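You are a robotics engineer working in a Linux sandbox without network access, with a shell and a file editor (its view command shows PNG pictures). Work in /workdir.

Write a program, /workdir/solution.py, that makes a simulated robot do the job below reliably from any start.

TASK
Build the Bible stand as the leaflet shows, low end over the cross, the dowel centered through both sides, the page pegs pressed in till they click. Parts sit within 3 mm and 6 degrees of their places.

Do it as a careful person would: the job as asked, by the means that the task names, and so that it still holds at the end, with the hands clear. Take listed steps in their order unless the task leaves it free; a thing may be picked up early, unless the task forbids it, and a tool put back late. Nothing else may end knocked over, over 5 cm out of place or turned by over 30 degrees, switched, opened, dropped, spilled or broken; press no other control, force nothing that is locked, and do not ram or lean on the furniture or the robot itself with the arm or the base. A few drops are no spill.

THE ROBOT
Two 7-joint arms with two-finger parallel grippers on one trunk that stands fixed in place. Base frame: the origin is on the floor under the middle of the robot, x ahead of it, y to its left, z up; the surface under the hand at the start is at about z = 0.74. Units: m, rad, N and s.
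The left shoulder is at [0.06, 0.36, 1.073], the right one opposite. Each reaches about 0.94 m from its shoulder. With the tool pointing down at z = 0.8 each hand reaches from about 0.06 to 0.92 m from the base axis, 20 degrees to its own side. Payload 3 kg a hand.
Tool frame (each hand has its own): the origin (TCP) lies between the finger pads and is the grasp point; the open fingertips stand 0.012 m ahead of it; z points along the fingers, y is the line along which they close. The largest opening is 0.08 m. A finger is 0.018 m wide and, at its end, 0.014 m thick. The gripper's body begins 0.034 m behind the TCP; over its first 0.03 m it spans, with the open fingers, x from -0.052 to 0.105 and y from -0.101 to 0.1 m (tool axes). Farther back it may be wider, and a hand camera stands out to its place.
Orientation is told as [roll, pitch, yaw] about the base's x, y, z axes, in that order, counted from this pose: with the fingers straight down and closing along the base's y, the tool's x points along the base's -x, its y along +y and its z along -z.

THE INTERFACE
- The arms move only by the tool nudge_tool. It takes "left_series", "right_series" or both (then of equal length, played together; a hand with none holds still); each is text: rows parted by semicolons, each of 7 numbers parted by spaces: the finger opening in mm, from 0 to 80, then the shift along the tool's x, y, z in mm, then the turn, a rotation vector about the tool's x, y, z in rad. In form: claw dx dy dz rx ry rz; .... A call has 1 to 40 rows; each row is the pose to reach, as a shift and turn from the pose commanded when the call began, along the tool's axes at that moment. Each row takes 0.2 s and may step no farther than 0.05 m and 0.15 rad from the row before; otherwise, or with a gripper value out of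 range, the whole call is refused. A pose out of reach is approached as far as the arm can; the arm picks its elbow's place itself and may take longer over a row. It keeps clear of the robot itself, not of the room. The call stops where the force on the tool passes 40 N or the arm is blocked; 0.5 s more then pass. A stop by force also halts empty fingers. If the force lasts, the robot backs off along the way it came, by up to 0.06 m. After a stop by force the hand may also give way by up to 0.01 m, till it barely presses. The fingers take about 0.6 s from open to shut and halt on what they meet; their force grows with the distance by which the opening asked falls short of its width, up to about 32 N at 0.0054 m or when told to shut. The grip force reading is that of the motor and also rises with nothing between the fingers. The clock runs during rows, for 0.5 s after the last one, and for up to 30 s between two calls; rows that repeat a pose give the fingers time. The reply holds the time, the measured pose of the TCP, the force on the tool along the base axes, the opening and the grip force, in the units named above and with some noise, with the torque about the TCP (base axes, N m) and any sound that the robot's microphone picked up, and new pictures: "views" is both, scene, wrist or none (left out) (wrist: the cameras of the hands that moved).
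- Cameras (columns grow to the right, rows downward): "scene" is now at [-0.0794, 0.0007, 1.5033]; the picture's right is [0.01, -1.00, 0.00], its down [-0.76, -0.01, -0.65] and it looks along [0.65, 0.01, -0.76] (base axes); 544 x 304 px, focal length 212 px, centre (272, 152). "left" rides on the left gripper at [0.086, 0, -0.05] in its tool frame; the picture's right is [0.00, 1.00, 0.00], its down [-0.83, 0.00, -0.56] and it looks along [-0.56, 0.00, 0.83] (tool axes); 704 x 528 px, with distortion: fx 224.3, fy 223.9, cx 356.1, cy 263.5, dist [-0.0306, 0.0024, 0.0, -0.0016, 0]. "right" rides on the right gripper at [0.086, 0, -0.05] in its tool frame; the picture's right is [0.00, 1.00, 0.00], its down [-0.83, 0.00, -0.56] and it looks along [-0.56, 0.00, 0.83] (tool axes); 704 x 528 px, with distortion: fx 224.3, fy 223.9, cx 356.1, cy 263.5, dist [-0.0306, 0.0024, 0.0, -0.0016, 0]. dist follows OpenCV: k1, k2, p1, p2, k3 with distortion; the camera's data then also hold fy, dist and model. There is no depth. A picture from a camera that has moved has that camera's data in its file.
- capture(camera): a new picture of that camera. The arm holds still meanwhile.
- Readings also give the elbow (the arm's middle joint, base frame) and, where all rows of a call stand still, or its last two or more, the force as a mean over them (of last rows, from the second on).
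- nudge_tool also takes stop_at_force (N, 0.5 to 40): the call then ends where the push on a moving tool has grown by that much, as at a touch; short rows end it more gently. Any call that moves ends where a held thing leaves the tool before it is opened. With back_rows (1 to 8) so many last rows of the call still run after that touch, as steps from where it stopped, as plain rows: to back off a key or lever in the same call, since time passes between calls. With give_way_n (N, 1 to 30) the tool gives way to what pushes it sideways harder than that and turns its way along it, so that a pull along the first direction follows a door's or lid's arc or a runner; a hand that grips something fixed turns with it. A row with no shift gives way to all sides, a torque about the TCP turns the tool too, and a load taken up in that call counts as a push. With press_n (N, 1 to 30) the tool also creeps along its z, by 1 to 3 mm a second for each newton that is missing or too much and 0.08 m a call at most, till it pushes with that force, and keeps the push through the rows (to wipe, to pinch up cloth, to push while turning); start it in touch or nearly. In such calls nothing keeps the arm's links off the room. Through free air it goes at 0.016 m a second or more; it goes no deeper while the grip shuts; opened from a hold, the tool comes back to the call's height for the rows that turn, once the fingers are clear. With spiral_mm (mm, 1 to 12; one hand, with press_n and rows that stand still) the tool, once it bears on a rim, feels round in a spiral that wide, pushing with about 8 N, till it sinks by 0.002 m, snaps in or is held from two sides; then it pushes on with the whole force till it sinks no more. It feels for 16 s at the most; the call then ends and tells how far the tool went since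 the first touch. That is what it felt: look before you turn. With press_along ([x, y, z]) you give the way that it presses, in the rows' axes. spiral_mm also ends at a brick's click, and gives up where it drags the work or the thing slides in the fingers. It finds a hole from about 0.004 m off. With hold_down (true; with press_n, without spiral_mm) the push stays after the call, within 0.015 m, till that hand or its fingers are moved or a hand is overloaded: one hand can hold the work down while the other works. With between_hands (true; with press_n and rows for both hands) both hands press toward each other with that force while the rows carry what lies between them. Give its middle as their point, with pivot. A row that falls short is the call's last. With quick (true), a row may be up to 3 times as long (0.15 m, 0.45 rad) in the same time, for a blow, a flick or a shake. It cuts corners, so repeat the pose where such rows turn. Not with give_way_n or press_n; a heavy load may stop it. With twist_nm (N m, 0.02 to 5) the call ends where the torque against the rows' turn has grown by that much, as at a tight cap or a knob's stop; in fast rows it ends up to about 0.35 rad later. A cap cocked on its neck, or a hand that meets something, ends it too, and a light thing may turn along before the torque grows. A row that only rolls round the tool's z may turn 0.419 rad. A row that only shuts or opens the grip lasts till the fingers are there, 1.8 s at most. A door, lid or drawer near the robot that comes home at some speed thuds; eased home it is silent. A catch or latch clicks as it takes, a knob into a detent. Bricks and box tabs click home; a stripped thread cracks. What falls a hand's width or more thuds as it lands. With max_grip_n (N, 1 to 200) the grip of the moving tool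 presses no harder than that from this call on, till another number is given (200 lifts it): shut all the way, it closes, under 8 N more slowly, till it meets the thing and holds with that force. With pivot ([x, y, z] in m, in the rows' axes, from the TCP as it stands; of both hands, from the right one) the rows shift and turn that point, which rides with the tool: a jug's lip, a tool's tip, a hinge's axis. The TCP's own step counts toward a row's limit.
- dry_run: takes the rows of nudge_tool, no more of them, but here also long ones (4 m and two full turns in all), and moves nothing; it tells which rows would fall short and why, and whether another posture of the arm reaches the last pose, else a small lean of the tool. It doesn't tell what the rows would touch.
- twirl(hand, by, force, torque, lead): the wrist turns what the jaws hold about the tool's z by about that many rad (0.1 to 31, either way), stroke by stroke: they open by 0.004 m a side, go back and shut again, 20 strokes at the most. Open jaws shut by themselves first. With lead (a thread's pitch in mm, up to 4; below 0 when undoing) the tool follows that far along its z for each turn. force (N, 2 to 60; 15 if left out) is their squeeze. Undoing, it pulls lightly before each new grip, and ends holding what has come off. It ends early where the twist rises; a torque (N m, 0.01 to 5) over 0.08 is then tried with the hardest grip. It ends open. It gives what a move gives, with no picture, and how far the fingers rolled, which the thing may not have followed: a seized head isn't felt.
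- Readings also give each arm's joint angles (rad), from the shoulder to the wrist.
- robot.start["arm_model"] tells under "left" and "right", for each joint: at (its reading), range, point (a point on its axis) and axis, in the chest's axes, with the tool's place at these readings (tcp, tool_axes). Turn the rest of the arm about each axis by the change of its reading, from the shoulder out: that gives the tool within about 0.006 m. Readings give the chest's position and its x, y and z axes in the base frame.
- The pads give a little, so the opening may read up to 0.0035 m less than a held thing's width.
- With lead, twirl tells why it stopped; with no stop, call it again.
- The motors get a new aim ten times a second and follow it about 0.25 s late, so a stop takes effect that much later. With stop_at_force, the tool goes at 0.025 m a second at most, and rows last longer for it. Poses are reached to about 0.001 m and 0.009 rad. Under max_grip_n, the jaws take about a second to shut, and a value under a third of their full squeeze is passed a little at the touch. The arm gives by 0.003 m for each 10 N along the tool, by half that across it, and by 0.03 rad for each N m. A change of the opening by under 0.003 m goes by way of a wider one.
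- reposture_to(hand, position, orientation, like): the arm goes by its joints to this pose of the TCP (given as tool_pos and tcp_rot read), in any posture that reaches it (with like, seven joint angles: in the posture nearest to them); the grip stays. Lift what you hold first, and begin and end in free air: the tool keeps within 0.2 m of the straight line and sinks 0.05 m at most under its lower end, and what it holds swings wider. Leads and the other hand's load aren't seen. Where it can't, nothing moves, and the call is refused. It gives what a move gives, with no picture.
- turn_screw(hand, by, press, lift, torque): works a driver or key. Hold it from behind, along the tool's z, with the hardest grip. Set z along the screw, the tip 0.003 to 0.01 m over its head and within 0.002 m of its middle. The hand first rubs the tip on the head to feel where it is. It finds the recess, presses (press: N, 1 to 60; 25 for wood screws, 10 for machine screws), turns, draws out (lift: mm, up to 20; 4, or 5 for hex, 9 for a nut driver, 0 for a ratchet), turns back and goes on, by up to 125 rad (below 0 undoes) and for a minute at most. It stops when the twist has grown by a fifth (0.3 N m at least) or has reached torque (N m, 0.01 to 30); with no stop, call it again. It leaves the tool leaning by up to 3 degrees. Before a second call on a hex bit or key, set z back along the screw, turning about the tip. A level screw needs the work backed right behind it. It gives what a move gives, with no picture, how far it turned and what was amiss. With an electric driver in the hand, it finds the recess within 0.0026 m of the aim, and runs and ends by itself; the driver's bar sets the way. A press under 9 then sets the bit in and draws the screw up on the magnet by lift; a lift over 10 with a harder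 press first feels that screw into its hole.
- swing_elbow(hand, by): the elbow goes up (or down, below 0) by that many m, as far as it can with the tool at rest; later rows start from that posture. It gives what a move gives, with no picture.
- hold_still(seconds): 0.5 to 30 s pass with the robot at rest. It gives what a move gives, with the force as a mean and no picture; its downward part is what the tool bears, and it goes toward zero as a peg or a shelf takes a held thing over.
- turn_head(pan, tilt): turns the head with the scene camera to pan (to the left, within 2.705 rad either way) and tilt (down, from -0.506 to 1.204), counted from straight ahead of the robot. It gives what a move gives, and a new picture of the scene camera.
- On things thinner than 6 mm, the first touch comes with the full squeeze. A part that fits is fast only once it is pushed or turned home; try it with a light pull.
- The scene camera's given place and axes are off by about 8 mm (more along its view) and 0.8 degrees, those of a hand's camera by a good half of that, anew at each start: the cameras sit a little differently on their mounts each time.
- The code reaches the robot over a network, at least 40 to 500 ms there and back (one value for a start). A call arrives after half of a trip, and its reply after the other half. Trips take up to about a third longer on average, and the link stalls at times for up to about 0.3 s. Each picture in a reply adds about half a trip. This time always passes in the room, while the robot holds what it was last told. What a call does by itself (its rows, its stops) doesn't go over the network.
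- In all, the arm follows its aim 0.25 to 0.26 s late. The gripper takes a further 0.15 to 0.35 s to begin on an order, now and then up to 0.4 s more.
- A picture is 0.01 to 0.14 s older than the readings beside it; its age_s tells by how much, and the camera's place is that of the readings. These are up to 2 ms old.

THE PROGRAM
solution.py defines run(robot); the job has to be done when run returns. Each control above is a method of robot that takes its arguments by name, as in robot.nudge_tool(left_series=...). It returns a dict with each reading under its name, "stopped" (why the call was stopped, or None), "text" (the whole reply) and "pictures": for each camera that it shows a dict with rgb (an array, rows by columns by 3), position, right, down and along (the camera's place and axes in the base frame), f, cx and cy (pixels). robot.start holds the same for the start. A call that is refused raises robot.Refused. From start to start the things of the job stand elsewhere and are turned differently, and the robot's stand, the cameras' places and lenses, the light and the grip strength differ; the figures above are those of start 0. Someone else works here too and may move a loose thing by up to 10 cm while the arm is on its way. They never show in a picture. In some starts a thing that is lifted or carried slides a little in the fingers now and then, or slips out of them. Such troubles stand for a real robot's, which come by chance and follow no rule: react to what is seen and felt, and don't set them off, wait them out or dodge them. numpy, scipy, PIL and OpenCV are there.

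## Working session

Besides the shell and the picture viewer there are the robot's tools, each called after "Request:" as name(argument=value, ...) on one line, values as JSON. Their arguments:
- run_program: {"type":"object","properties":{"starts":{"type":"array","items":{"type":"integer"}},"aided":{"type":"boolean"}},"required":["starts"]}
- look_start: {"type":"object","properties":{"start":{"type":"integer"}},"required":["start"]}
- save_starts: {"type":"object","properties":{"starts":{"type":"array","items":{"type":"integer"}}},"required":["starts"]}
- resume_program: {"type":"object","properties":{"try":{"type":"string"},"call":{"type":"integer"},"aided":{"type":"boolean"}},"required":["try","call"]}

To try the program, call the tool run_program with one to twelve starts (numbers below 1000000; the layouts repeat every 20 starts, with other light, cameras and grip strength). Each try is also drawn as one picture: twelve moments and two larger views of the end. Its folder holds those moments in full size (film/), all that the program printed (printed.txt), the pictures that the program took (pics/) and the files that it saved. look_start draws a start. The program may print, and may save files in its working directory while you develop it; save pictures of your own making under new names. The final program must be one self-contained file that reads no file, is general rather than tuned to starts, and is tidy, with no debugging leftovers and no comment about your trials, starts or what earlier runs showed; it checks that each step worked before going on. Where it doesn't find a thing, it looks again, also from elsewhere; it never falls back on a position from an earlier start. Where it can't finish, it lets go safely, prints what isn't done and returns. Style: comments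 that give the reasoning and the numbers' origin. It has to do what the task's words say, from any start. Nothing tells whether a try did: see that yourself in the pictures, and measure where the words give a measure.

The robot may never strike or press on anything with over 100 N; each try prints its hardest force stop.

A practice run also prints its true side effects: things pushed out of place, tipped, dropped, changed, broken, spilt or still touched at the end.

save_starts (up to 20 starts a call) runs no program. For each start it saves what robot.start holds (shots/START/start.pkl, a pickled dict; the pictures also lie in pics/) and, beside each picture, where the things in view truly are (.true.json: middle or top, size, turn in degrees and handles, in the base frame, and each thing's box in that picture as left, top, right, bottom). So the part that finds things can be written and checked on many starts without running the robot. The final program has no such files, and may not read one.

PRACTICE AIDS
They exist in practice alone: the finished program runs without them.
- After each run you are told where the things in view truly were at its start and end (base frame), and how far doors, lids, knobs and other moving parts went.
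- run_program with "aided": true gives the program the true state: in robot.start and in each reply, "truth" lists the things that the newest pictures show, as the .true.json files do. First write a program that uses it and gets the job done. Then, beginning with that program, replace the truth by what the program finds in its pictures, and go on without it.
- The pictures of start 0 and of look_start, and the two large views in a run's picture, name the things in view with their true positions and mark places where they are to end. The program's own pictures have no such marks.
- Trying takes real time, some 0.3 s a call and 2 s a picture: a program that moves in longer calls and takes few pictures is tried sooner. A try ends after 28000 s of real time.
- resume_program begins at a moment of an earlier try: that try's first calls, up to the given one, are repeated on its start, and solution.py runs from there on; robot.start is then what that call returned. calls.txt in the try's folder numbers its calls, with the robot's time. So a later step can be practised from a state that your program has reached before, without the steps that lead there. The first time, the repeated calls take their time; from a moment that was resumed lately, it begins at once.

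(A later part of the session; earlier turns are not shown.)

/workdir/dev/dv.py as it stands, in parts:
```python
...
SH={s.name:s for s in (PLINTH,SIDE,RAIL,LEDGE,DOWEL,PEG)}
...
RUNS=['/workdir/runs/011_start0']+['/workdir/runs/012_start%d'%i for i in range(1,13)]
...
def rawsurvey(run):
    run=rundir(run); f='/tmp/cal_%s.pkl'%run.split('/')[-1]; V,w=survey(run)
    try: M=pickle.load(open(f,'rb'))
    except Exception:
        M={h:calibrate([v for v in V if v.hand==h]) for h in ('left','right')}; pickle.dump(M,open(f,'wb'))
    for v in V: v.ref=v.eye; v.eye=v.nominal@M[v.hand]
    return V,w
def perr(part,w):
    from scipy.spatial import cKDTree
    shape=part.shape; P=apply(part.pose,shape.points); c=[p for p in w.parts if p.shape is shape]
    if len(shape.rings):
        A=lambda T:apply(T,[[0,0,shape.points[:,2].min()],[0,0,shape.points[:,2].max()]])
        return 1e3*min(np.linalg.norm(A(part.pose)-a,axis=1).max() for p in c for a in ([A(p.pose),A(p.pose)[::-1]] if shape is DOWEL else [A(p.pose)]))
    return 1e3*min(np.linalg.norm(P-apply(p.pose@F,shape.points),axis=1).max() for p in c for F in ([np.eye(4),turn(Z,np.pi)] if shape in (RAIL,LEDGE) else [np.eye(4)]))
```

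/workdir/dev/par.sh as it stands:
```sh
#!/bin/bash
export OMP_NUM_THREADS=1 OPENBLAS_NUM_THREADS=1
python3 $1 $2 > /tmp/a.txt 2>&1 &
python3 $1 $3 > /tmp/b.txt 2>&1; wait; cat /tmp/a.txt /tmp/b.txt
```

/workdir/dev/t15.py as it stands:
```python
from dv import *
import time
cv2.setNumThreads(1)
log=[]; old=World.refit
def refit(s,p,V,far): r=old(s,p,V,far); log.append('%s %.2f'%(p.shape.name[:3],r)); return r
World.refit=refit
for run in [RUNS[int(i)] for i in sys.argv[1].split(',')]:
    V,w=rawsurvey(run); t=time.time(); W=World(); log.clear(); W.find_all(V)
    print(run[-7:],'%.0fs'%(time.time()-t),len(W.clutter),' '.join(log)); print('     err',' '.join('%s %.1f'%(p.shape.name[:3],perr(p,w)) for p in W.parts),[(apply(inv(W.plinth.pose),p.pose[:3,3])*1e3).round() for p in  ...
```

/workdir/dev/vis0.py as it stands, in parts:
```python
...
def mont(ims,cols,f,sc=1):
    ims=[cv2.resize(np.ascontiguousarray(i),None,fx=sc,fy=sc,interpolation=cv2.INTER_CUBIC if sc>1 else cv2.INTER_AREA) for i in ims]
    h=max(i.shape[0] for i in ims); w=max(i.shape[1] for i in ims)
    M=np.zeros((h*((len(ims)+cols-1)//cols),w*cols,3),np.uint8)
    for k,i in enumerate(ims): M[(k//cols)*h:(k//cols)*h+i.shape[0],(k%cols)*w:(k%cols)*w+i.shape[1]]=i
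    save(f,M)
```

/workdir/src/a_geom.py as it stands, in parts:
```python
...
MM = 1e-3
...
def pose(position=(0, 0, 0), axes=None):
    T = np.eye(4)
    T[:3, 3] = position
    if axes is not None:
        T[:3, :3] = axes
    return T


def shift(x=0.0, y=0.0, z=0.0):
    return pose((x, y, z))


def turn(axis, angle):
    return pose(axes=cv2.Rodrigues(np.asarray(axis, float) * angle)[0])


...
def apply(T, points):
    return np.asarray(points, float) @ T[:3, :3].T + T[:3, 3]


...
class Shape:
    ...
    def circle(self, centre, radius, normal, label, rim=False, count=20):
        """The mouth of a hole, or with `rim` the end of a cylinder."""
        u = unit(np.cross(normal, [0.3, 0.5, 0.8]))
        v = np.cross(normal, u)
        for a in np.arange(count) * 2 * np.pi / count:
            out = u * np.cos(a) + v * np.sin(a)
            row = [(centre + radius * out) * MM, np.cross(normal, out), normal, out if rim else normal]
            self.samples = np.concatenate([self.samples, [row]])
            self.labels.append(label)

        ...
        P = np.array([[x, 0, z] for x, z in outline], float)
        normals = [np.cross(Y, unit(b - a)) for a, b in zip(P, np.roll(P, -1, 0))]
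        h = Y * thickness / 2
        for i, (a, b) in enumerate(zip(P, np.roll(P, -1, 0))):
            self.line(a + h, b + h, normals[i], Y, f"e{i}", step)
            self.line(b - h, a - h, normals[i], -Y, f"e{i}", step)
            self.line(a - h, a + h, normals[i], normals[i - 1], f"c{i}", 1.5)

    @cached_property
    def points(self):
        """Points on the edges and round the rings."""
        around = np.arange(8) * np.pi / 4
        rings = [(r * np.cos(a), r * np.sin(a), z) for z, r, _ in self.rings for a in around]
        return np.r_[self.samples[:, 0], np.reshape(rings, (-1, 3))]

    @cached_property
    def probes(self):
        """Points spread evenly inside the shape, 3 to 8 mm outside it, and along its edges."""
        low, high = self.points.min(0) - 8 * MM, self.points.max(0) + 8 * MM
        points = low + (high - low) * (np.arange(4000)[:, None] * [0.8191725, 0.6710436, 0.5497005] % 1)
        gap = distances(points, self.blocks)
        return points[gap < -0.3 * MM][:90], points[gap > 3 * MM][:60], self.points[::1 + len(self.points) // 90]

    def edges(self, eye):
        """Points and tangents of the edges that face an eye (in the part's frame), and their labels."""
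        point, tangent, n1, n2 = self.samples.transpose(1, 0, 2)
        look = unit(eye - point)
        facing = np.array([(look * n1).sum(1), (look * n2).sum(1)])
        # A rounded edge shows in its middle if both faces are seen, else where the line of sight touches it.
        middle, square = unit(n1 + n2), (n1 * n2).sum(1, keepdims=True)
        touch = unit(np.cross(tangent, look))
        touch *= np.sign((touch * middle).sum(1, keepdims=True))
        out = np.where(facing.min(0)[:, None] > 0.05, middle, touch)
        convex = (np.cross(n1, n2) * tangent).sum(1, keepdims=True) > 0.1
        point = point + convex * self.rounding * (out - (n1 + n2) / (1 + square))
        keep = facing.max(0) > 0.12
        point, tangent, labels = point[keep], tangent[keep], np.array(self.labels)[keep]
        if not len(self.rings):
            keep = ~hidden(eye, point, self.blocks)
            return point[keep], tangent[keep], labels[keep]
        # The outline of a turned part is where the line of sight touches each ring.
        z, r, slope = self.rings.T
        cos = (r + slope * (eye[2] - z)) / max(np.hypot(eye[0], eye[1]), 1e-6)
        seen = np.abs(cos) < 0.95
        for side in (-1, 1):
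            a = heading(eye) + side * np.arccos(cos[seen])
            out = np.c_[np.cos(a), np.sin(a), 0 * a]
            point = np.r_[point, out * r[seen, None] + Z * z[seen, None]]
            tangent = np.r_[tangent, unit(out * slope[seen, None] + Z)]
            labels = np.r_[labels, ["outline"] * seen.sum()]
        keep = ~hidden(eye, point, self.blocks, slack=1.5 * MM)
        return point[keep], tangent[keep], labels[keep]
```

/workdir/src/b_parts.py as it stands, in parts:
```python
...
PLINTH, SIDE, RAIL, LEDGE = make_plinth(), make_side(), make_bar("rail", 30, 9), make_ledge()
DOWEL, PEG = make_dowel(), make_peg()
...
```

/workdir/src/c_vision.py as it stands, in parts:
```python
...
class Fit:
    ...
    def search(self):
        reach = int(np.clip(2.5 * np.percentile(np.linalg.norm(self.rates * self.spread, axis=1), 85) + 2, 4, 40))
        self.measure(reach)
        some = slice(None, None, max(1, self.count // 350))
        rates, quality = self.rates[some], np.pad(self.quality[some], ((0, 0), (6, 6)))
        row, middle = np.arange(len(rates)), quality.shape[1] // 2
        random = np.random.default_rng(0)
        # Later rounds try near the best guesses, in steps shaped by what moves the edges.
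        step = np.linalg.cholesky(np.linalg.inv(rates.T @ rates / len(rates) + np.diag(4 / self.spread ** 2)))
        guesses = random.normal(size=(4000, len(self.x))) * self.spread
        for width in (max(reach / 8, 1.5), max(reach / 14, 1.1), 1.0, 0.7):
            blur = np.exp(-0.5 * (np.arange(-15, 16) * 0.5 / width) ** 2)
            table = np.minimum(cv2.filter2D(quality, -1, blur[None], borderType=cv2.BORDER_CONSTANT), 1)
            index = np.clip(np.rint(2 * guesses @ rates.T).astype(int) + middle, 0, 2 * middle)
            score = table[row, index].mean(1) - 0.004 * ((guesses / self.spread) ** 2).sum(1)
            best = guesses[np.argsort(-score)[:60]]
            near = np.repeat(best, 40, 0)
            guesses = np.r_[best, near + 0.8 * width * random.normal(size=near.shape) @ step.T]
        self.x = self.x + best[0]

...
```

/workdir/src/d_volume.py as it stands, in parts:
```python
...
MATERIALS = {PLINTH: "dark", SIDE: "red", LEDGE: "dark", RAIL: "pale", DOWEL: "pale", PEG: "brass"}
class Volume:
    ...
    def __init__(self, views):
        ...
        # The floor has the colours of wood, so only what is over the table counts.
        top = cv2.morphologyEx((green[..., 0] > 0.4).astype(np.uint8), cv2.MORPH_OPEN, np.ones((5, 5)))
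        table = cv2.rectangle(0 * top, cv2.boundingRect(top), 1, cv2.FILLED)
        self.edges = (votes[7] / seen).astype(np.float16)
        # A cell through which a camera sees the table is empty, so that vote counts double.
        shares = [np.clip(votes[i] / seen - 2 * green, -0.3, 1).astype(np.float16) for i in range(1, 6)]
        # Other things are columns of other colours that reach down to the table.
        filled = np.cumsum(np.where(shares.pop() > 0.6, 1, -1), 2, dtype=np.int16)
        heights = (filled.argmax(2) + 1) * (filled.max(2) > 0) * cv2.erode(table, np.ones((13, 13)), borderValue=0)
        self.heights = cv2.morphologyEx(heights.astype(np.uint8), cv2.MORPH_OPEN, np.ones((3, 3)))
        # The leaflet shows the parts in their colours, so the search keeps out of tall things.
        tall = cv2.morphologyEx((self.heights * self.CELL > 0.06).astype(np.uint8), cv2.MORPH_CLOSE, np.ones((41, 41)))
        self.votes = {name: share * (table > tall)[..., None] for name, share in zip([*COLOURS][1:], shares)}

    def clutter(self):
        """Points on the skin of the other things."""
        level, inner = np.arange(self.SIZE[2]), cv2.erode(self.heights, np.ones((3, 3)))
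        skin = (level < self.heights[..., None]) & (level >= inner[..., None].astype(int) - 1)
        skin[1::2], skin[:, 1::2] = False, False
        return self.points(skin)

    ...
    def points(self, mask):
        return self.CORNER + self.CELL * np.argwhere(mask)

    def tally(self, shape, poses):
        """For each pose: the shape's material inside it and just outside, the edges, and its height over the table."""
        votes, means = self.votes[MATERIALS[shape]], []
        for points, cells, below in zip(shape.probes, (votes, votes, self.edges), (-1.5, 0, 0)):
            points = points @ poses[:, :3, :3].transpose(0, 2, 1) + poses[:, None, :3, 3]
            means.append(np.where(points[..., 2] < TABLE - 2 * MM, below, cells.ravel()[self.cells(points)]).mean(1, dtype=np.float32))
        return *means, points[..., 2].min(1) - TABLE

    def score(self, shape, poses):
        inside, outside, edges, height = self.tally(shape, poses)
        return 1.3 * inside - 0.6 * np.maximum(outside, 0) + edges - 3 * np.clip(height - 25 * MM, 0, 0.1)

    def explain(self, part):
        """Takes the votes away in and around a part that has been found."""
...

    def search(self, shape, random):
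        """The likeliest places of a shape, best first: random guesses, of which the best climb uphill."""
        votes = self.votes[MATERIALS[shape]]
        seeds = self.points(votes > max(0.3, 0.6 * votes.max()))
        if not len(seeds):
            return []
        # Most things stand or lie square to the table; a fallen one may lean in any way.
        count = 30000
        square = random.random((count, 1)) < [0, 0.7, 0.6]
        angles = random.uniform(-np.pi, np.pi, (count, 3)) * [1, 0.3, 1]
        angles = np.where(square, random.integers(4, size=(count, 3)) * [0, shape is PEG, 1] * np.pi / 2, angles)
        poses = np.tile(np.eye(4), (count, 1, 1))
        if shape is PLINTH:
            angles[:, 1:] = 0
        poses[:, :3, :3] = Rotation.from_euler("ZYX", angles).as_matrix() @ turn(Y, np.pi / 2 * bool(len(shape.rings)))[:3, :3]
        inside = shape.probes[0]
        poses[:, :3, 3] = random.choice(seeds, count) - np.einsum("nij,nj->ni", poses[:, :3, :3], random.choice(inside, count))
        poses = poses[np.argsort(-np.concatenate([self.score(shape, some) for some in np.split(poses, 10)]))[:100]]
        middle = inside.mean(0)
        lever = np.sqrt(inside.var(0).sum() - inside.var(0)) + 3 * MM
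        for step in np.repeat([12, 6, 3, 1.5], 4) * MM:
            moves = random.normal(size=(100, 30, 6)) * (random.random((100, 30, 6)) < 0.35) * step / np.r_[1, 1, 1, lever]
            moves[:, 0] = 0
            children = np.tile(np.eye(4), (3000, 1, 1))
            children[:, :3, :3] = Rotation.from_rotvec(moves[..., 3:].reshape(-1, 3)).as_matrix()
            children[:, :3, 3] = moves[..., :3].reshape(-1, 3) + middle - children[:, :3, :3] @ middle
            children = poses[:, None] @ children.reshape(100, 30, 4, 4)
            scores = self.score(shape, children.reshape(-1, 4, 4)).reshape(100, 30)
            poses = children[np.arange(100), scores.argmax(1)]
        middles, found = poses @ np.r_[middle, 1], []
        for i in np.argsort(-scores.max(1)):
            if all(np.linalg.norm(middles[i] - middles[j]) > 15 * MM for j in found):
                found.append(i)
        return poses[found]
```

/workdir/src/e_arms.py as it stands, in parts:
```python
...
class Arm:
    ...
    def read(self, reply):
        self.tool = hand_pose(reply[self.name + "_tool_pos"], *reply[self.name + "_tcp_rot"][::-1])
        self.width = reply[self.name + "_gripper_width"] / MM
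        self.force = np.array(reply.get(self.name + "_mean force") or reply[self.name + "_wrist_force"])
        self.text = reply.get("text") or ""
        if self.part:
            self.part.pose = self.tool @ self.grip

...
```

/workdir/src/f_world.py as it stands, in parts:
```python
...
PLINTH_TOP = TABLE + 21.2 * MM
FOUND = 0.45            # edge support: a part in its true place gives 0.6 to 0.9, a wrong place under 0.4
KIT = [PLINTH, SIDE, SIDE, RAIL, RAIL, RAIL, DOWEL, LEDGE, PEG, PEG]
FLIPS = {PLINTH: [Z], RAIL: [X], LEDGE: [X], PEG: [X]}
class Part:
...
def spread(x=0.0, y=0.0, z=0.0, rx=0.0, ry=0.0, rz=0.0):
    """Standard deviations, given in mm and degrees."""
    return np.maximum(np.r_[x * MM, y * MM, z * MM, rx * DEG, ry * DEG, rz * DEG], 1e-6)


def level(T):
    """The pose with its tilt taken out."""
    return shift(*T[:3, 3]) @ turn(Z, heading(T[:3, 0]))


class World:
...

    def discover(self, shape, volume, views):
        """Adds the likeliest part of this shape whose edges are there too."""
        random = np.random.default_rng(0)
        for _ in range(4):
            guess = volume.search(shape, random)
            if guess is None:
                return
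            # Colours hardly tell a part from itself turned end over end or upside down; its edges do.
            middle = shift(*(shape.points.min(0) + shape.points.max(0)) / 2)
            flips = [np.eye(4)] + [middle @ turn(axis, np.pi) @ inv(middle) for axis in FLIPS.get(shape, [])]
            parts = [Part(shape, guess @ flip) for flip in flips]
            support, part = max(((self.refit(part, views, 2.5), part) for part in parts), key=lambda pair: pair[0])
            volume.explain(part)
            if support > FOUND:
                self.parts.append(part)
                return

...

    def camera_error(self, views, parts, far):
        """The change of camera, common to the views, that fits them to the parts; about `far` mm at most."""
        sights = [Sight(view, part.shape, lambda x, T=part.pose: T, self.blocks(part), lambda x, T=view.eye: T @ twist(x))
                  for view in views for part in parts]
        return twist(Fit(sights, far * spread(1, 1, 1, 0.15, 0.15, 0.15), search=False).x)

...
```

```bash
cd /workdir && python3 - <<'EOF'
s=open('/workdir/src/c_vision.py').read()
old=s[s.index("        some = slice(None"):s.index("        guesses = random.normal(size=(4000")]
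s=s.replace(old,'''        random = np.random.default_rng(0)
        loose = inv(self.rates.T @ self.rates / self.count + np.diag(0.05 / self.spread ** 2))
        # Some 350 samples will do, if the few that tell a thing no other tells (a rail's ends) are among them.
        worth = 3 + ((self.rates @ loose) * self.rates).sum(1)
        some = random.random(self.count) < 350 * worth / worth.sum()
        rates, quality = self.rates[some], np.pad(self.quality[some], ((0, 0), (6, 6)))
        row, middle = np.arange(len(rates)), quality.shape[1] // 2
        # Later rounds try near the best guesses, in steps shaped by what moves the edges.
        step = np.linalg.cholesky(inv(rates.T @ rates / len(rates) + np.diag(4 / self.spread ** 2)))
''')
s=s.replace("axis=1), 85) + 2, 4, 40))","axis=1), 97) + 2, 4, 40))")
open('/workdir/src/c_vision.py','w').write(s)
s=open('/workdir/src/d_volume.py').read()
old=s[s.index("        poses = poses[np.argsort(-np.concatenate"):s.index("        lever = ")]
s=s.replace(old,'''        poses = poses[np.argsort(-np.concatenate([self.score(shape, some) for some in np.split(poses, 10)]))[:3000]]
        # No more than 5 from each 4 cm cube go on, lest one place take all the turns.
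        middle = inside.mean(0)
        cubes = (poses @ np.r_[middle, 1] // 0.04) @ [1, 100, 10000, 0]
        poses = poses[np.tril(cubes == cubes[:, None]).sum(1) <= 5][:100]
        count = len(poses)
''')
s=s.replace("(100, 30, 6)","(count, 30, 6)").replace("(3000, 1, 1)","(count * 30, 1, 1)").replace("reshape(100, 30","reshape(count, 30").replace("np.arange(100)","np.arange(count)")
open('/workdir/src/d_volume.py','w').write(s)
s=open('/workdir/src/f_world.py').read()
old=s[s.index("    def discover("):s.index("    def camera_error")]
s=s.replace(old,'''    def missing(self, shape):
        return KIT[shape] - sum(part.shape is shape for part in self.parts)

    def refit(self, part, views, far, along=0):
        """Fits a loose part in all six ways, by about `far` mm at its ends and `along` mm lengthwise; returns the support."""
        inside = part.shape.probes[0]
        if part.shape is PLINTH:
            part.pose = level(shift(z=PLINTH_TOP - part.pose[2, 3]) @ part.pose)
            deviations = far * spread(1, 1, rz=0.6)
        else:
            deviations = far * MM / np.r_[1, 1, 1, 1.7 * np.sqrt(inside.var(0).sum() - inside.var(0))]
            deviations[inside.var(0).argmax()] += along * MM
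        fit = self.fit([part], views, part.pose @ shift(*inside.mean(0)), deviations, search=far > 1)
        part.pose = fit.motion @ part.pose
        return fit.support

    def examine(self, shape, guess, volume, views):
        """The part that lies near a guess, or None."""
        part = Part(shape, guess)
        support = self.refit(part, views, 2.5)
        if support < 0.7 * FOUND:
            return None
        # Colours hardly tell a part from itself moved lengthwise, turned about or upside down; its edges do.
        middle = shift(*(shape.points.min(0) + shape.points.max(0)) / 2)
        flips = [np.eye(4)] + [middle @ turn(axis, np.pi) @ inv(middle) for axis in FLIPS.get(shape, [])]
        for other in [Part(shape, part.pose @ flip) for flip in flips]:
            better = self.refit(other, views, 1.5, 0.06 * np.ptp(shape.points, axis=0).max() / MM)
            if better > support:
                support, part = better, other
        inside, _, _, height = volume.tally(shape, part.pose[None])
        return part if support > FOUND and inside > 0.33 and height > -3 * MM else None

    def discover(self, shape, volume, views):
        """Adds the missing parts of this shape."""
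        random = np.random.default_rng(0)
        for _ in range(2 + KIT[shape]):
            if not self.missing(shape):
                return
            wrong = []
            for guess in volume.search(shape, random)[:8]:
                if self.missing(shape) and volume.tally(shape, guess[None])[0] > 0.3:
                    part = self.examine(shape, guess, volume, views)
                    if part:
                        self.parts.append(part)
                        volume.explain(part)
                    else:
                        wrong.append(Part(shape, guess))
            volume.avoid(wrong)

    def find_all(self, views):
        volume = Volume(views)
        self.clutter = volume.clutter()
        for shape in KIT:
            self.discover(shape, volume, views)
        self.plinth = self.parts[0]

''')
s=s.replace("KIT = [PLINTH, SIDE, SIDE, RAIL, RAIL, RAIL, DOWEL, LEDGE, PEG, PEG]","KIT = {PLINTH: 1, SIDE: 2, RAIL: 3, DOWEL: 1, LEDGE: 1, PEG: 2}")
s=s.replace('''            wrong = []
''','').replace('''                    else:
                        wrong.append(Part(shape, guess))
            volume.avoid(wrong)
''','''                    else:
                        wrong.append(guess)
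''').replace("        random = np.random.default_rng(0)\n        for _ in range(2 + KIT","        random, wrong = np.random.default_rng(0), []\n        for _ in range(2 + KIT").replace("volume.search(shape, random)","volume.search(shape, random, wrong)")
open('/workdir/src/f_world.py','w').write(s)
s=open('/workdir/src/d_volume.py').read()
s=s.replace("def search(self, shape, random):","def search(self, shape, random, wrong):")
s=s.replace('''        middles, found = poses @ np.r_[middle, 1], []
        for i in np.argsort(-scores.max(1)):
            if all(np.linalg.norm(middles[i] - middles[j]) > 15 * MM for j in found):
                found.append(i)
        return poses[found]''','''        found = []
        for T in poses[np.argsort(-scores.max(1))]:
            if all(np.linalg.norm(apply(T, middle) - apply(other, middle)) > 15 * MM for other in found + wrong):
                found.append(T)
        return found''')
open('/workdir/src/d_volume.py','w').write(s)
s=open('/workdir/dev/t15.py').read()
s=s.replace("def refit(s,p,V,far): r=old(s,p,V,far); log.append('%s %.2f'%(p.shape.name[:3],r)); return r","def refit(s,p,V,far,along=0): r=old(s,p,V,far,along); log.append('%s%.0f'%('' if along else p.shape.name[0].upper(),100*r)); return r")
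open('/workdir/dev/t15.py','w').write(s)
EOF
cd dev; ./par.sh t15.py 0,1,2,3,4,5 6,7,8,9,10,11,12
```

```text
_start0 19s 11542 P77 77 65 S67 67 S70 70 R71 71 58 R69 69 57 R38 39 38 R66 66 54 R49 49 43 D66 66 L66 66 52 P80 80 64 P59 59 78
     err pli 0.2 sid 0.5 sid 0.5 rai 0.4 rai 0.5 rai 24.6 dow 0.5 led 0.4 peg 0.8 peg 0.7 [array([-31., 230.,  17.])]
_start1 19s 15025 P70 70 59 S57 57 S60 60 R64 64 51 R51 50 61 R49 49 57 R51 52 66 D60 60 L16 L49 53 39 P70 70 51 P51 51 72
     err pli 0.3 sid 1.0 sid 1.2 rai 0.6 rai 5.6 rai 2.3 dow 1.2 led 1.4 peg 0.7 peg 0.9 []
_start2 17s 20223 P74 74 62 S59 59 S66 66 R70 70 54 R58 58 48 R49 48 62 R62 63 49 D67 67 L56 56 43 P57 57 72 P72 72 49
     err pli 0.2 sid 0.9 sid 1.0 rai 1.0 rai 1.7 rai 0.6 dow 0.4 led 0.7 peg 0.4 peg 0.4 []
_start3 18s 13468 P71 71 62 S62 62 S66 66 R67 67 52 R68 68 57 R54 53 65 R68 69 56 R73 73 58 D72 72 L60 60 45 P75 75 55 P77 76 55
     err pli 0.3 sid 1.9 sid 1.9 rai 1.3 rai 1.1 rai 1.1 dow 1.0 led 1.0 peg 1.0 peg 0.8 []
_start4 30s 16251 P70 70 62 S57 57 S62 62 R54 54 64 R70 70 53 R54 54 64 R65 64 53 R39 39 34 R37 37 34 R27 R48 48 57 R31 R46 51 65 R31 R28 R32 33 31 R32 29 31 R29 R27 R56 64 52 R24 R31 R32 29 31 R30 D66 66 L15 L58 58 42 P53 52 69 P56 56 70
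     err pli 0.1 sid 1.1 sid 1.1 rai 0.8 rai 7.6 dow 0.3 led 0.6 peg 0.7 peg 0.6 []
_start5 17s 25518 P76 76 63 S65 65 S69 69 R75 75 59 R50 50 61 R72 72 58 R78 78 60 D69 68 L63 63 45 P77 77 56 P56 57 76
     err pli 0.3 sid 0.6 sid 0.6 rai 0.2 rai 0.3 rai 0.4 dow 0.9 led 0.7 peg 0.3 peg 0.5 []
_start6 18s 13958 P78 78 66 S62 62 S68 68 R68 68 53 R34 35 34 R54 54 48 R67 67 43 D66 65 L59 59 44 P73 73 59 P55 55 41
     err pli 0.1 sid 0.5 sid 0.7 rai 0.9 rai 3.1 rai 0.8 dow 0.6 led 0.2 peg 0.5 peg 43.6 [array([  55., -154.,   12.])]
_start7 18s 12637 P76 76 66 S62 62 S65 65 R66 66 52 R62 62 52 R66 66 53 R69 69 54 D62 62 L59 59 45 P55 56 73 P76 77 59
     err pli 0.2 sid 0.8 sid 0.9 rai 0.4 rai 0.3 rai 0.4 dow 0.3 led 0.5 peg 0.7 peg 1.2 []
_start8 25s 12291 P72 72 62 S63 63 S66 66 R72 72 58 R67 67 53 R69 69 55 R55 54 67 R70 69 56 R35 38 41 R36 36 36 R36 35 35 R58 58 46 D64 64 L60 60 45 P75 75 53 P60 61 80
     err pli 0.3 sid 0.8 sid 0.8 rai 0.8 rai 0.6 rai 1.4 dow 1.3 led 0.7 peg 1.4 peg 1.0 []
_start9 22s 22528 P78 78 65 S63 63 S67 67 R73 73 57 R52 52 61 R65 65 54 R48 51 64 R77 77 60 D71 71 L58 58 42 P73 72 60 P57 57 76
     err pli 0.2 sid 0.6 sid 0.6 rai 0.9 rai 0.9 rai 1.0 dow 0.6 led 0.6 peg 1.3 peg 0.5 []
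start10 18s 9954 P69 69 59 S56 56 S60 60 R52 52 63 R61 61 49 R32 32 34 R57 57 49 R63 63 50 D61 61 L17 L16 L53 53 42 P67 67 57 P50 51 65
     err pli 0.6 sid 1.0 sid 0.6 rai 0.9 rai 1.1 rai 0.7 dow 1.3 led 0.8 peg 0.4 peg 1.4 []
start11 19s 9320 P59 59 52 S57 57 S57 57 R61 61 48 R56 56 48 R59 59 48 D67 67 L26 L25 L25 L22 L23 L26 L25 L17 L22 L20 L30 L24 L19 L23 L22 L28 L26 L39 39 37 L23 L51 51 41 P67 67 53 P68 68 62
     err pli 0.6 sid 0.8 sid 0.6 rai 1.0 rai 1.2 rai 1.1 dow 2.2 led 1.6 peg 1.6 peg 1.0 []
start12 27s 26915 P75 75 62 S64 64 S69 69 R71 71 55 R70 70 54 R59 59 49 R38 60 41 R42 49 58 R36 36 34 R49 44 47 R37 36 43 R60 44 35 R53 54 42 R19 R34 36 39 R37 37 41 R21 R35 61 31 R23 R23 R27 D68 68 L29 L14 L14 L18 L17 L15 L15 L15 L23 L16 L17 L16 L16 L13 L16 L16 L17 L15 L14 L26 L16 L20 L17 L14 P58 59 74 P56 54 70
     err pli 0.1 sid 0.6 sid 0.7 rai 1.0 rai 1.2 dow 0.2 peg 0.6 peg 0.3 []
```

```bash
cd /workdir && python3 - <<'EOF'
s=open('/workdir/src/d_volume.py').read()
old=s[s.index("    def search("):]
s=s.replace(old,'''    def search(self, shape, random, wrong, leaning):
        """The likeliest places of a shape, best first: random guesses, of which the best climb uphill.

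        Unless `leaning`, it stands or lies square to the table, which leaves far less to try.
        """
        votes, inside, count = self.votes[MATERIALS[shape]], shape.probes[0], 30000
        seeds, middle = self.points(votes > max(0.3, 0.5 * votes.max())), inside.mean(0)
        if not len(seeds):
            return []
        angles = random.uniform(-np.pi, np.pi, (count, 3)) * [1, 0.2, 1]
        if not leaning:
            angles[:, 1:] = random.integers(4, size=(count, 2)) * [shape is PEG, shape is not PLINTH] * np.pi / 2
        poses = np.tile(np.eye(4), (count, 1, 1))
        poses[:, :3, :3] = Rotation.from_euler("ZYX", angles).as_matrix() @ turn(Y, np.pi / 2 * shape.turned)[:3, :3]
        poses[:, :3, 3] = random.choice(seeds, count) - np.einsum("nij,nj->ni", poses[:, :3, :3], random.choice(inside, count))
        poses = poses[np.argsort(-np.concatenate([self.score(shape, some) for some in np.split(poses, 10)]))[:3000]]
        # No more than 4 from each 3 cm cube go on, lest one place take all the turns.
        cubes = (poses @ np.r_[middle, 1] // 0.03) @ [1, 100, 10000, 0]
        poses = poses[np.tril(cubes == cubes[:, None]).sum(1) <= 4][:120]
        count = len(poses)
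        for step in np.repeat([12, 6, 3, 1.5], 4) * MM:
            moves = random.normal(size=(2, count, 25, 3)) * (random.random((2, count, 25, 3)) < 0.4) * step
            moves[:, :, 0] = 0
            shifts, turns = moves[0], moves[1] / shape.levers if leaning else moves[1] * Z / shape.levers.max()
            turns = Rotation.from_rotvec(turns.reshape(-1, 3)).as_matrix().reshape(count, 25, 3, 3)
            children, axes = np.repeat(poses[:, None], 25, 1), poses[:, None, :3, :3]
            children[..., :3, :3] = axes @ turns if leaning else turns @ axes
            children[..., :3, 3] += (axes @ (middle + shifts)[..., None])[..., 0] - children[..., :3, :3] @ middle
            scores = self.score(shape, children.reshape(-1, 4, 4)).reshape(count, 25)
            poses = children[np.arange(count), scores.argmax(1)]
        found = []
        for T in poses[np.argsort(-scores.max(1))]:
            if all(np.linalg.norm(apply(T, middle) - apply(other, middle)) > 15 * MM for other in found + wrong):
                found.append(T)
        return found
''')
s=s.replace("cv2.erode(table, np.ones((13, 13)), borderValue=0)","cv2.erode(table, np.ones((21, 21)), borderValue=0)")
s=s.replace('''        tall = cv2.morphologyEx((self.heights * self.CELL > 0.06).astype(np.uint8), cv2.MORPH_CLOSE, np.ones((41, 41)))
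''','''        tall = np.maximum.accumulate((self.heights * self.CELL > 0.06) & (self.ground[..., 0] > 0.5)).astype(np.uint8)
        tall = cv2.morphologyEx(tall, cv2.MORPH_CLOSE, np.ones((1, 61)))
''').replace("keeps out of tall things","keeps out of tall things and what is behind them")
open('/workdir/src/d_volume.py','w').write(s)
s=open('/workdir/src/a_geom.py').read()
s=s.replace('''    def edges(self, eye):''','''    @cached_property
    def levers(self):
        """About how far its ends lie from each of its axes."""
        variance = self.probes[0].var(0)
        return 1.7 * np.sqrt(variance.sum() - variance)

    @property
    def turned(self):
        return len(self.rings) > 0

    def edges(self, eye):''').replace("        if not len(self.rings):","        if not self.turned:")
open('/workdir/src/a_geom.py','w').write(s)
s=open('/workdir/src/f_world.py').read()
s=s.replace("np.r_[1, 1, 1, 1.7 * np.sqrt(inside.var(0).sum() - inside.var(0))]","np.r_[1, 1, 1, part.shape.levers]")
s=s.replace("RAIL: 3, DOWEL: 1,","DOWEL: 1, RAIL: 3,")
s=s.replace('''        inside, _, _, height = volume.tally(shape, part.pose[None])
        return part if support > FOUND and inside > 0.33 and height > -3 * MM else None''','''        inside, outside, _, height = volume.tally(shape, part.pose[None])
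        # The top of a rail would pass for the dowel, but for the wood beside it.
        if support > FOUND and inside > 0.33 and height > -3 * MM and (shape is not DOWEL or outside < 0.3 * inside):
            return part
        return None''')
s=s.replace('''        for _ in range(2 + KIT[shape]):
            if not self.missing(shape):
                return
            for guess in volume.search(shape, random, wrong)[:8]:''','''        for leaning in (False, True, False, True):
            if not self.missing(shape):
                return
            for guess in volume.search(shape, random, wrong, leaning)[:6]:''')
open('/workdir/src/f_world.py','w').write(s)
EOF
cd dev; ./par.sh t15.py 0,1,2,3,4,5 6,7,8,9,10,11,12
```

```text
_start0 20s 10123 P77 77 65 S67 67 S70 70 D66 66 R71 71 58 R66 66 56 R79 79 63 L30 L31 L25 L31 L23 L25 L31 L27 L27 L31 L25 L28 L26 L28 L24 L29 L30 L30 L35 37 34 L32 33 30 L34 33 35 L24 L30 L30 P79 79 64 P60 60 78
     err pli 0.2 sid 0.5 sid 0.5 dow 0.5 rai 0.4 rai 0.6 rai 0.6 peg 0.7 peg 0.7 []
_start1 14s 14227 P70 70 59 S57 57 S60 60 D60 61 R64 64 51 R57 57 49 R66 66 52 L16 L53 53 38 P71 71 54 P51 51 71
     err pli 0.3 sid 1.0 sid 1.2 dow 1.4 rai 0.6 rai 5.5 rai 2.2 led 1.4 peg 0.9 peg 0.9 []
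_start2 15s 18809 P74 74 62 S59 59 S66 66 D67 67 R70 70 54 R58 58 48 R63 62 49 L56 56 43 P56 56 72 P71 71 52
     err pli 0.2 sid 0.9 sid 1.0 dow 0.4 rai 1.0 rai 1.7 rai 0.6 led 0.6 peg 0.4 peg 0.5 []
_start3 14s 12362 P71 71 62 S62 62 S66 66 D71 72 R67 67 52 R68 68 57 R73 73 58 L60 60 45 P75 75 55 P76 76 52
     err pli 0.3 sid 1.9 sid 1.8 dow 0.9 rai 1.2 rai 1.1 rai 1.1 led 1.0 peg 1.0 peg 0.8 []
_start4 15s 15218 P70 70 62 S57 57 S62 62 D65 65 R70 70 53 R61 61 50 R71 71 55 L16 L16 L58 58 42 P53 53 70 P56 55 71
     err pli 0.1 sid 1.1 sid 1.1 dow 0.3 rai 0.8 rai 0.8 rai 0.8 led 0.6 peg 0.6 peg 0.6 []
_start5 14s 24051 P76 76 63 S65 65 S69 69 D68 68 R75 75 59 R77 77 60 R74 74 59 L63 63 45 P77 77 48 P76 76 58
     err pli 0.3 sid 0.6 sid 0.6 dow 0.9 rai 0.2 rai 0.5 rai 0.3 led 0.7 peg 0.2 peg 0.5 []
_start6 15s 12872 P78 78 66 S62 62 S68 68 D66 66 R68 68 53 R65 65 51 R61 61 48 L58 58 44 P73 73 59 P55 55 67
     err pli 0.1 sid 0.5 sid 0.7 dow 0.6 rai 0.9 rai 0.7 rai 0.4 led 0.2 peg 0.3 peg 1.1 []
_start7 14s 11959 P76 76 66 S62 62 S65 65 D62 62 R66 66 52 R62 62 52 R69 69 54 L59 59 45 P56 56 72 P77 78 59
     err pli 0.2 sid 0.8 sid 0.9 dow 0.3 rai 0.4 rai 0.3 rai 0.4 led 0.5 peg 0.6 peg 1.3 []
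_start8 18s 11153 P72 72 62 S63 63 S66 66 D64 64 R72 72 58 R67 67 53 R36 37 37 R35 36 37 R35 35 37 R58 58 46 L60 60 45 P75 75 55 P80 80 65
     err pli 0.3 sid 0.8 sid 0.8 dow 1.2 rai 0.8 rai 0.6 rai 1.3 led 0.7 peg 1.3 peg 1.2 []
_start9 14s 20709 P78 78 65 S63 63 S67 67 D71 71 R73 73 57 R65 65 54 R77 77 60 L58 58 42 P73 73 59 P58 58 76
     err pli 0.2 sid 0.6 sid 0.6 dow 0.6 rai 0.9 rai 0.9 rai 1.1 led 0.6 peg 1.3 peg 0.4 []
start10 17s 8752 P69 69 59 S56 56 S60 60 D61 61 R61 61 49 R57 57 48 R63 63 50 L16 L53 53 42 P67 67 54 P64 65 55
     err pli 0.6 sid 1.0 sid 0.6 dow 1.2 rai 0.8 rai 1.1 rai 0.7 led 0.8 peg 0.6 peg 1.4 []
start11 25s 8362 P59 59 52 S57 57 S57 57 D62 62 R61 61 48 R59 59 48 R25 R20 R25 R21 R30 R24 R25 R28 R22 R25 R16 R25 R26 R40 40 46 R26 R34 34 36 R33 33 35 R27 R24 R30 L22 L24 L24 L24 L26 L21 L26 L25 L27 L27 L28 L32 33 32 L27 L51 51 41 P66 67 51 P68 68 61
     err pli 0.6 sid 0.8 sid 0.6 dow 323.6 rai 1.0 rai 1.0 led 1.3 peg 1.8 peg 1.1 [array([ 36., 277.,  16.])]
start12 21s 24860 P75 75 62 S64 64 S69 69 D68 68 R71 71 55 R70 70 54 R35 36 35 R29 R20 R39 42 32 R53 54 42 R24 R46 43 47 R28 L58 58 44 P59 59 75 P55 55 71
     err pli 0.1 sid 0.6 sid 0.7 dow 0.2 rai 1.0 rai 1.2 led 0.6 peg 0.6 peg 0.4 []
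```

```bash
cd /workdir/dev && cat > t18.py <<'EOF'
from dv import *
ims=[]
for a in sys.argv[1].split(','):
    i,name=a.split(':'); sh=SH[name]
    V,w=rawsurvey(RUNS[int(i)]); vol=Volume(V)
    for p in w.parts:
        if list(KIT).index(p.shape)<list(KIT).index(sh): vol.explain(p)
    im=cv2.resize(np.dstack([np.clip(vol.votes[k][...,:20].max(2).astype(np.float32),0,1)*255 for k in ('red','pale','dark')]).astype(np.uint8),None,fx=2.5,fy=2.5)
    hm=cv2.resize(cv2.applyColorMap(np.clip(np.sqrt(vol.heights/88.)*255,0,255).astype(np.uint8),cv2.COLORMAP_TURBO)[...,::-1],None,fx=2.5,fy=2.5)
    print(a,'true',[(vol.score(sh,p.pose[None]).round(2),np.ravel(vol.tally(sh,p.pose[None]))) for p in w.parts if p.shape is sh])
    for g in vol.search(sh,np.random.default_rng(0),[],False)[:6]:
        print('    %.2f'%vol.score(sh,g[None])[0],np.ravel(vol.tally(sh,g[None])),g[:3,3]*1e3,'%.0f'%perr(Part(sh,g),w))
        for q in (apply(g,sh.points)-vol.CORNER)/vol.CELL: cv2.circle(im,(int((q[1]+.5)*2.5),int((q[0]+.5)*2.5)),1,(255,255,255))
    ims+=[im[::-1,::-1],hm[::-1,::-1]]
mont(ims,2,'a.png',.9)
EOF
python3 t18.py 0:ledge,11:dowel,12:rail
```

```text
0:ledge true [(array([1.11]), array([0.52, 0.15, 0.52, 0.  ]))]
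    1.28 [0.63 0.31 0.8  0.07] [891.65 -61.2  819.47] 508
    1.26 [0.64 0.33 0.77 0.07] [ 870.75 -115.55  818.13] 502
    1.25 [0.64 0.43 0.7  0.03] [857.06 -64.25 824.87] 445
    1.25 [0.66 0.43 0.65 0.  ] [ 906.29 -115.46  794.98] 509
    1.24 [0.6  0.4  0.72 0.03] [893.82 -61.91 824.97] 463
    1.24 [0.65 0.51 0.73 0.03] [913.97 -70.07 770.35] 494
11:dowel true [(array([1.35]), array([ 0.47, -0.01,  0.75,  0.01]))]
    1.48 [0.67 0.14 0.7  0.03] [621.84 173.12 774.22] 324
    1.47 [0.66 0.14 0.71 0.03] [601.04 173.75 774.16] 319
    1.43 [0.77 0.2  0.56 0.03] [597.38 105.75 774.04] 253
    1.40 [ 0.49 -0.    0.77  0.01] [480.54 -48.97 756.11] 3
    1.39 [0.75 0.25 0.57 0.03] [618.7  105.26 774.  ] 258
    1.38 [0.61 0.22 0.73 0.03] [598.94 140.61 773.58] 285
12:rail true [(array([1.55]), array([0.78, 0.14, 0.61, 0.  ])), (array([0.79]), array([ 0.27, -0.01,  0.45, -0.  ])), (array([1.52]), array([0.74, 0.18, 0.67, 0.  ]))]
    1.60 [0.79 0.08 0.61 0.01] [490.06 182.61 775.43] 2
    1.56 [0.76 0.12 0.65 0.01] [491.32 249.53 777.72] 4
    1.25 [0.63 0.16 0.53 0.01] [513.78 249.61 776.36] 22
    1.23 [0.61 0.07 0.48 0.01] [519.98 182.78 748.84] 46
    1.17 [0.57 0.12 0.49 0.01] [466.59 250.44 748.98] 43
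    1.05 [0.47 0.19 0.55 0.  ] [492.4  276.17 748.83] 39
```

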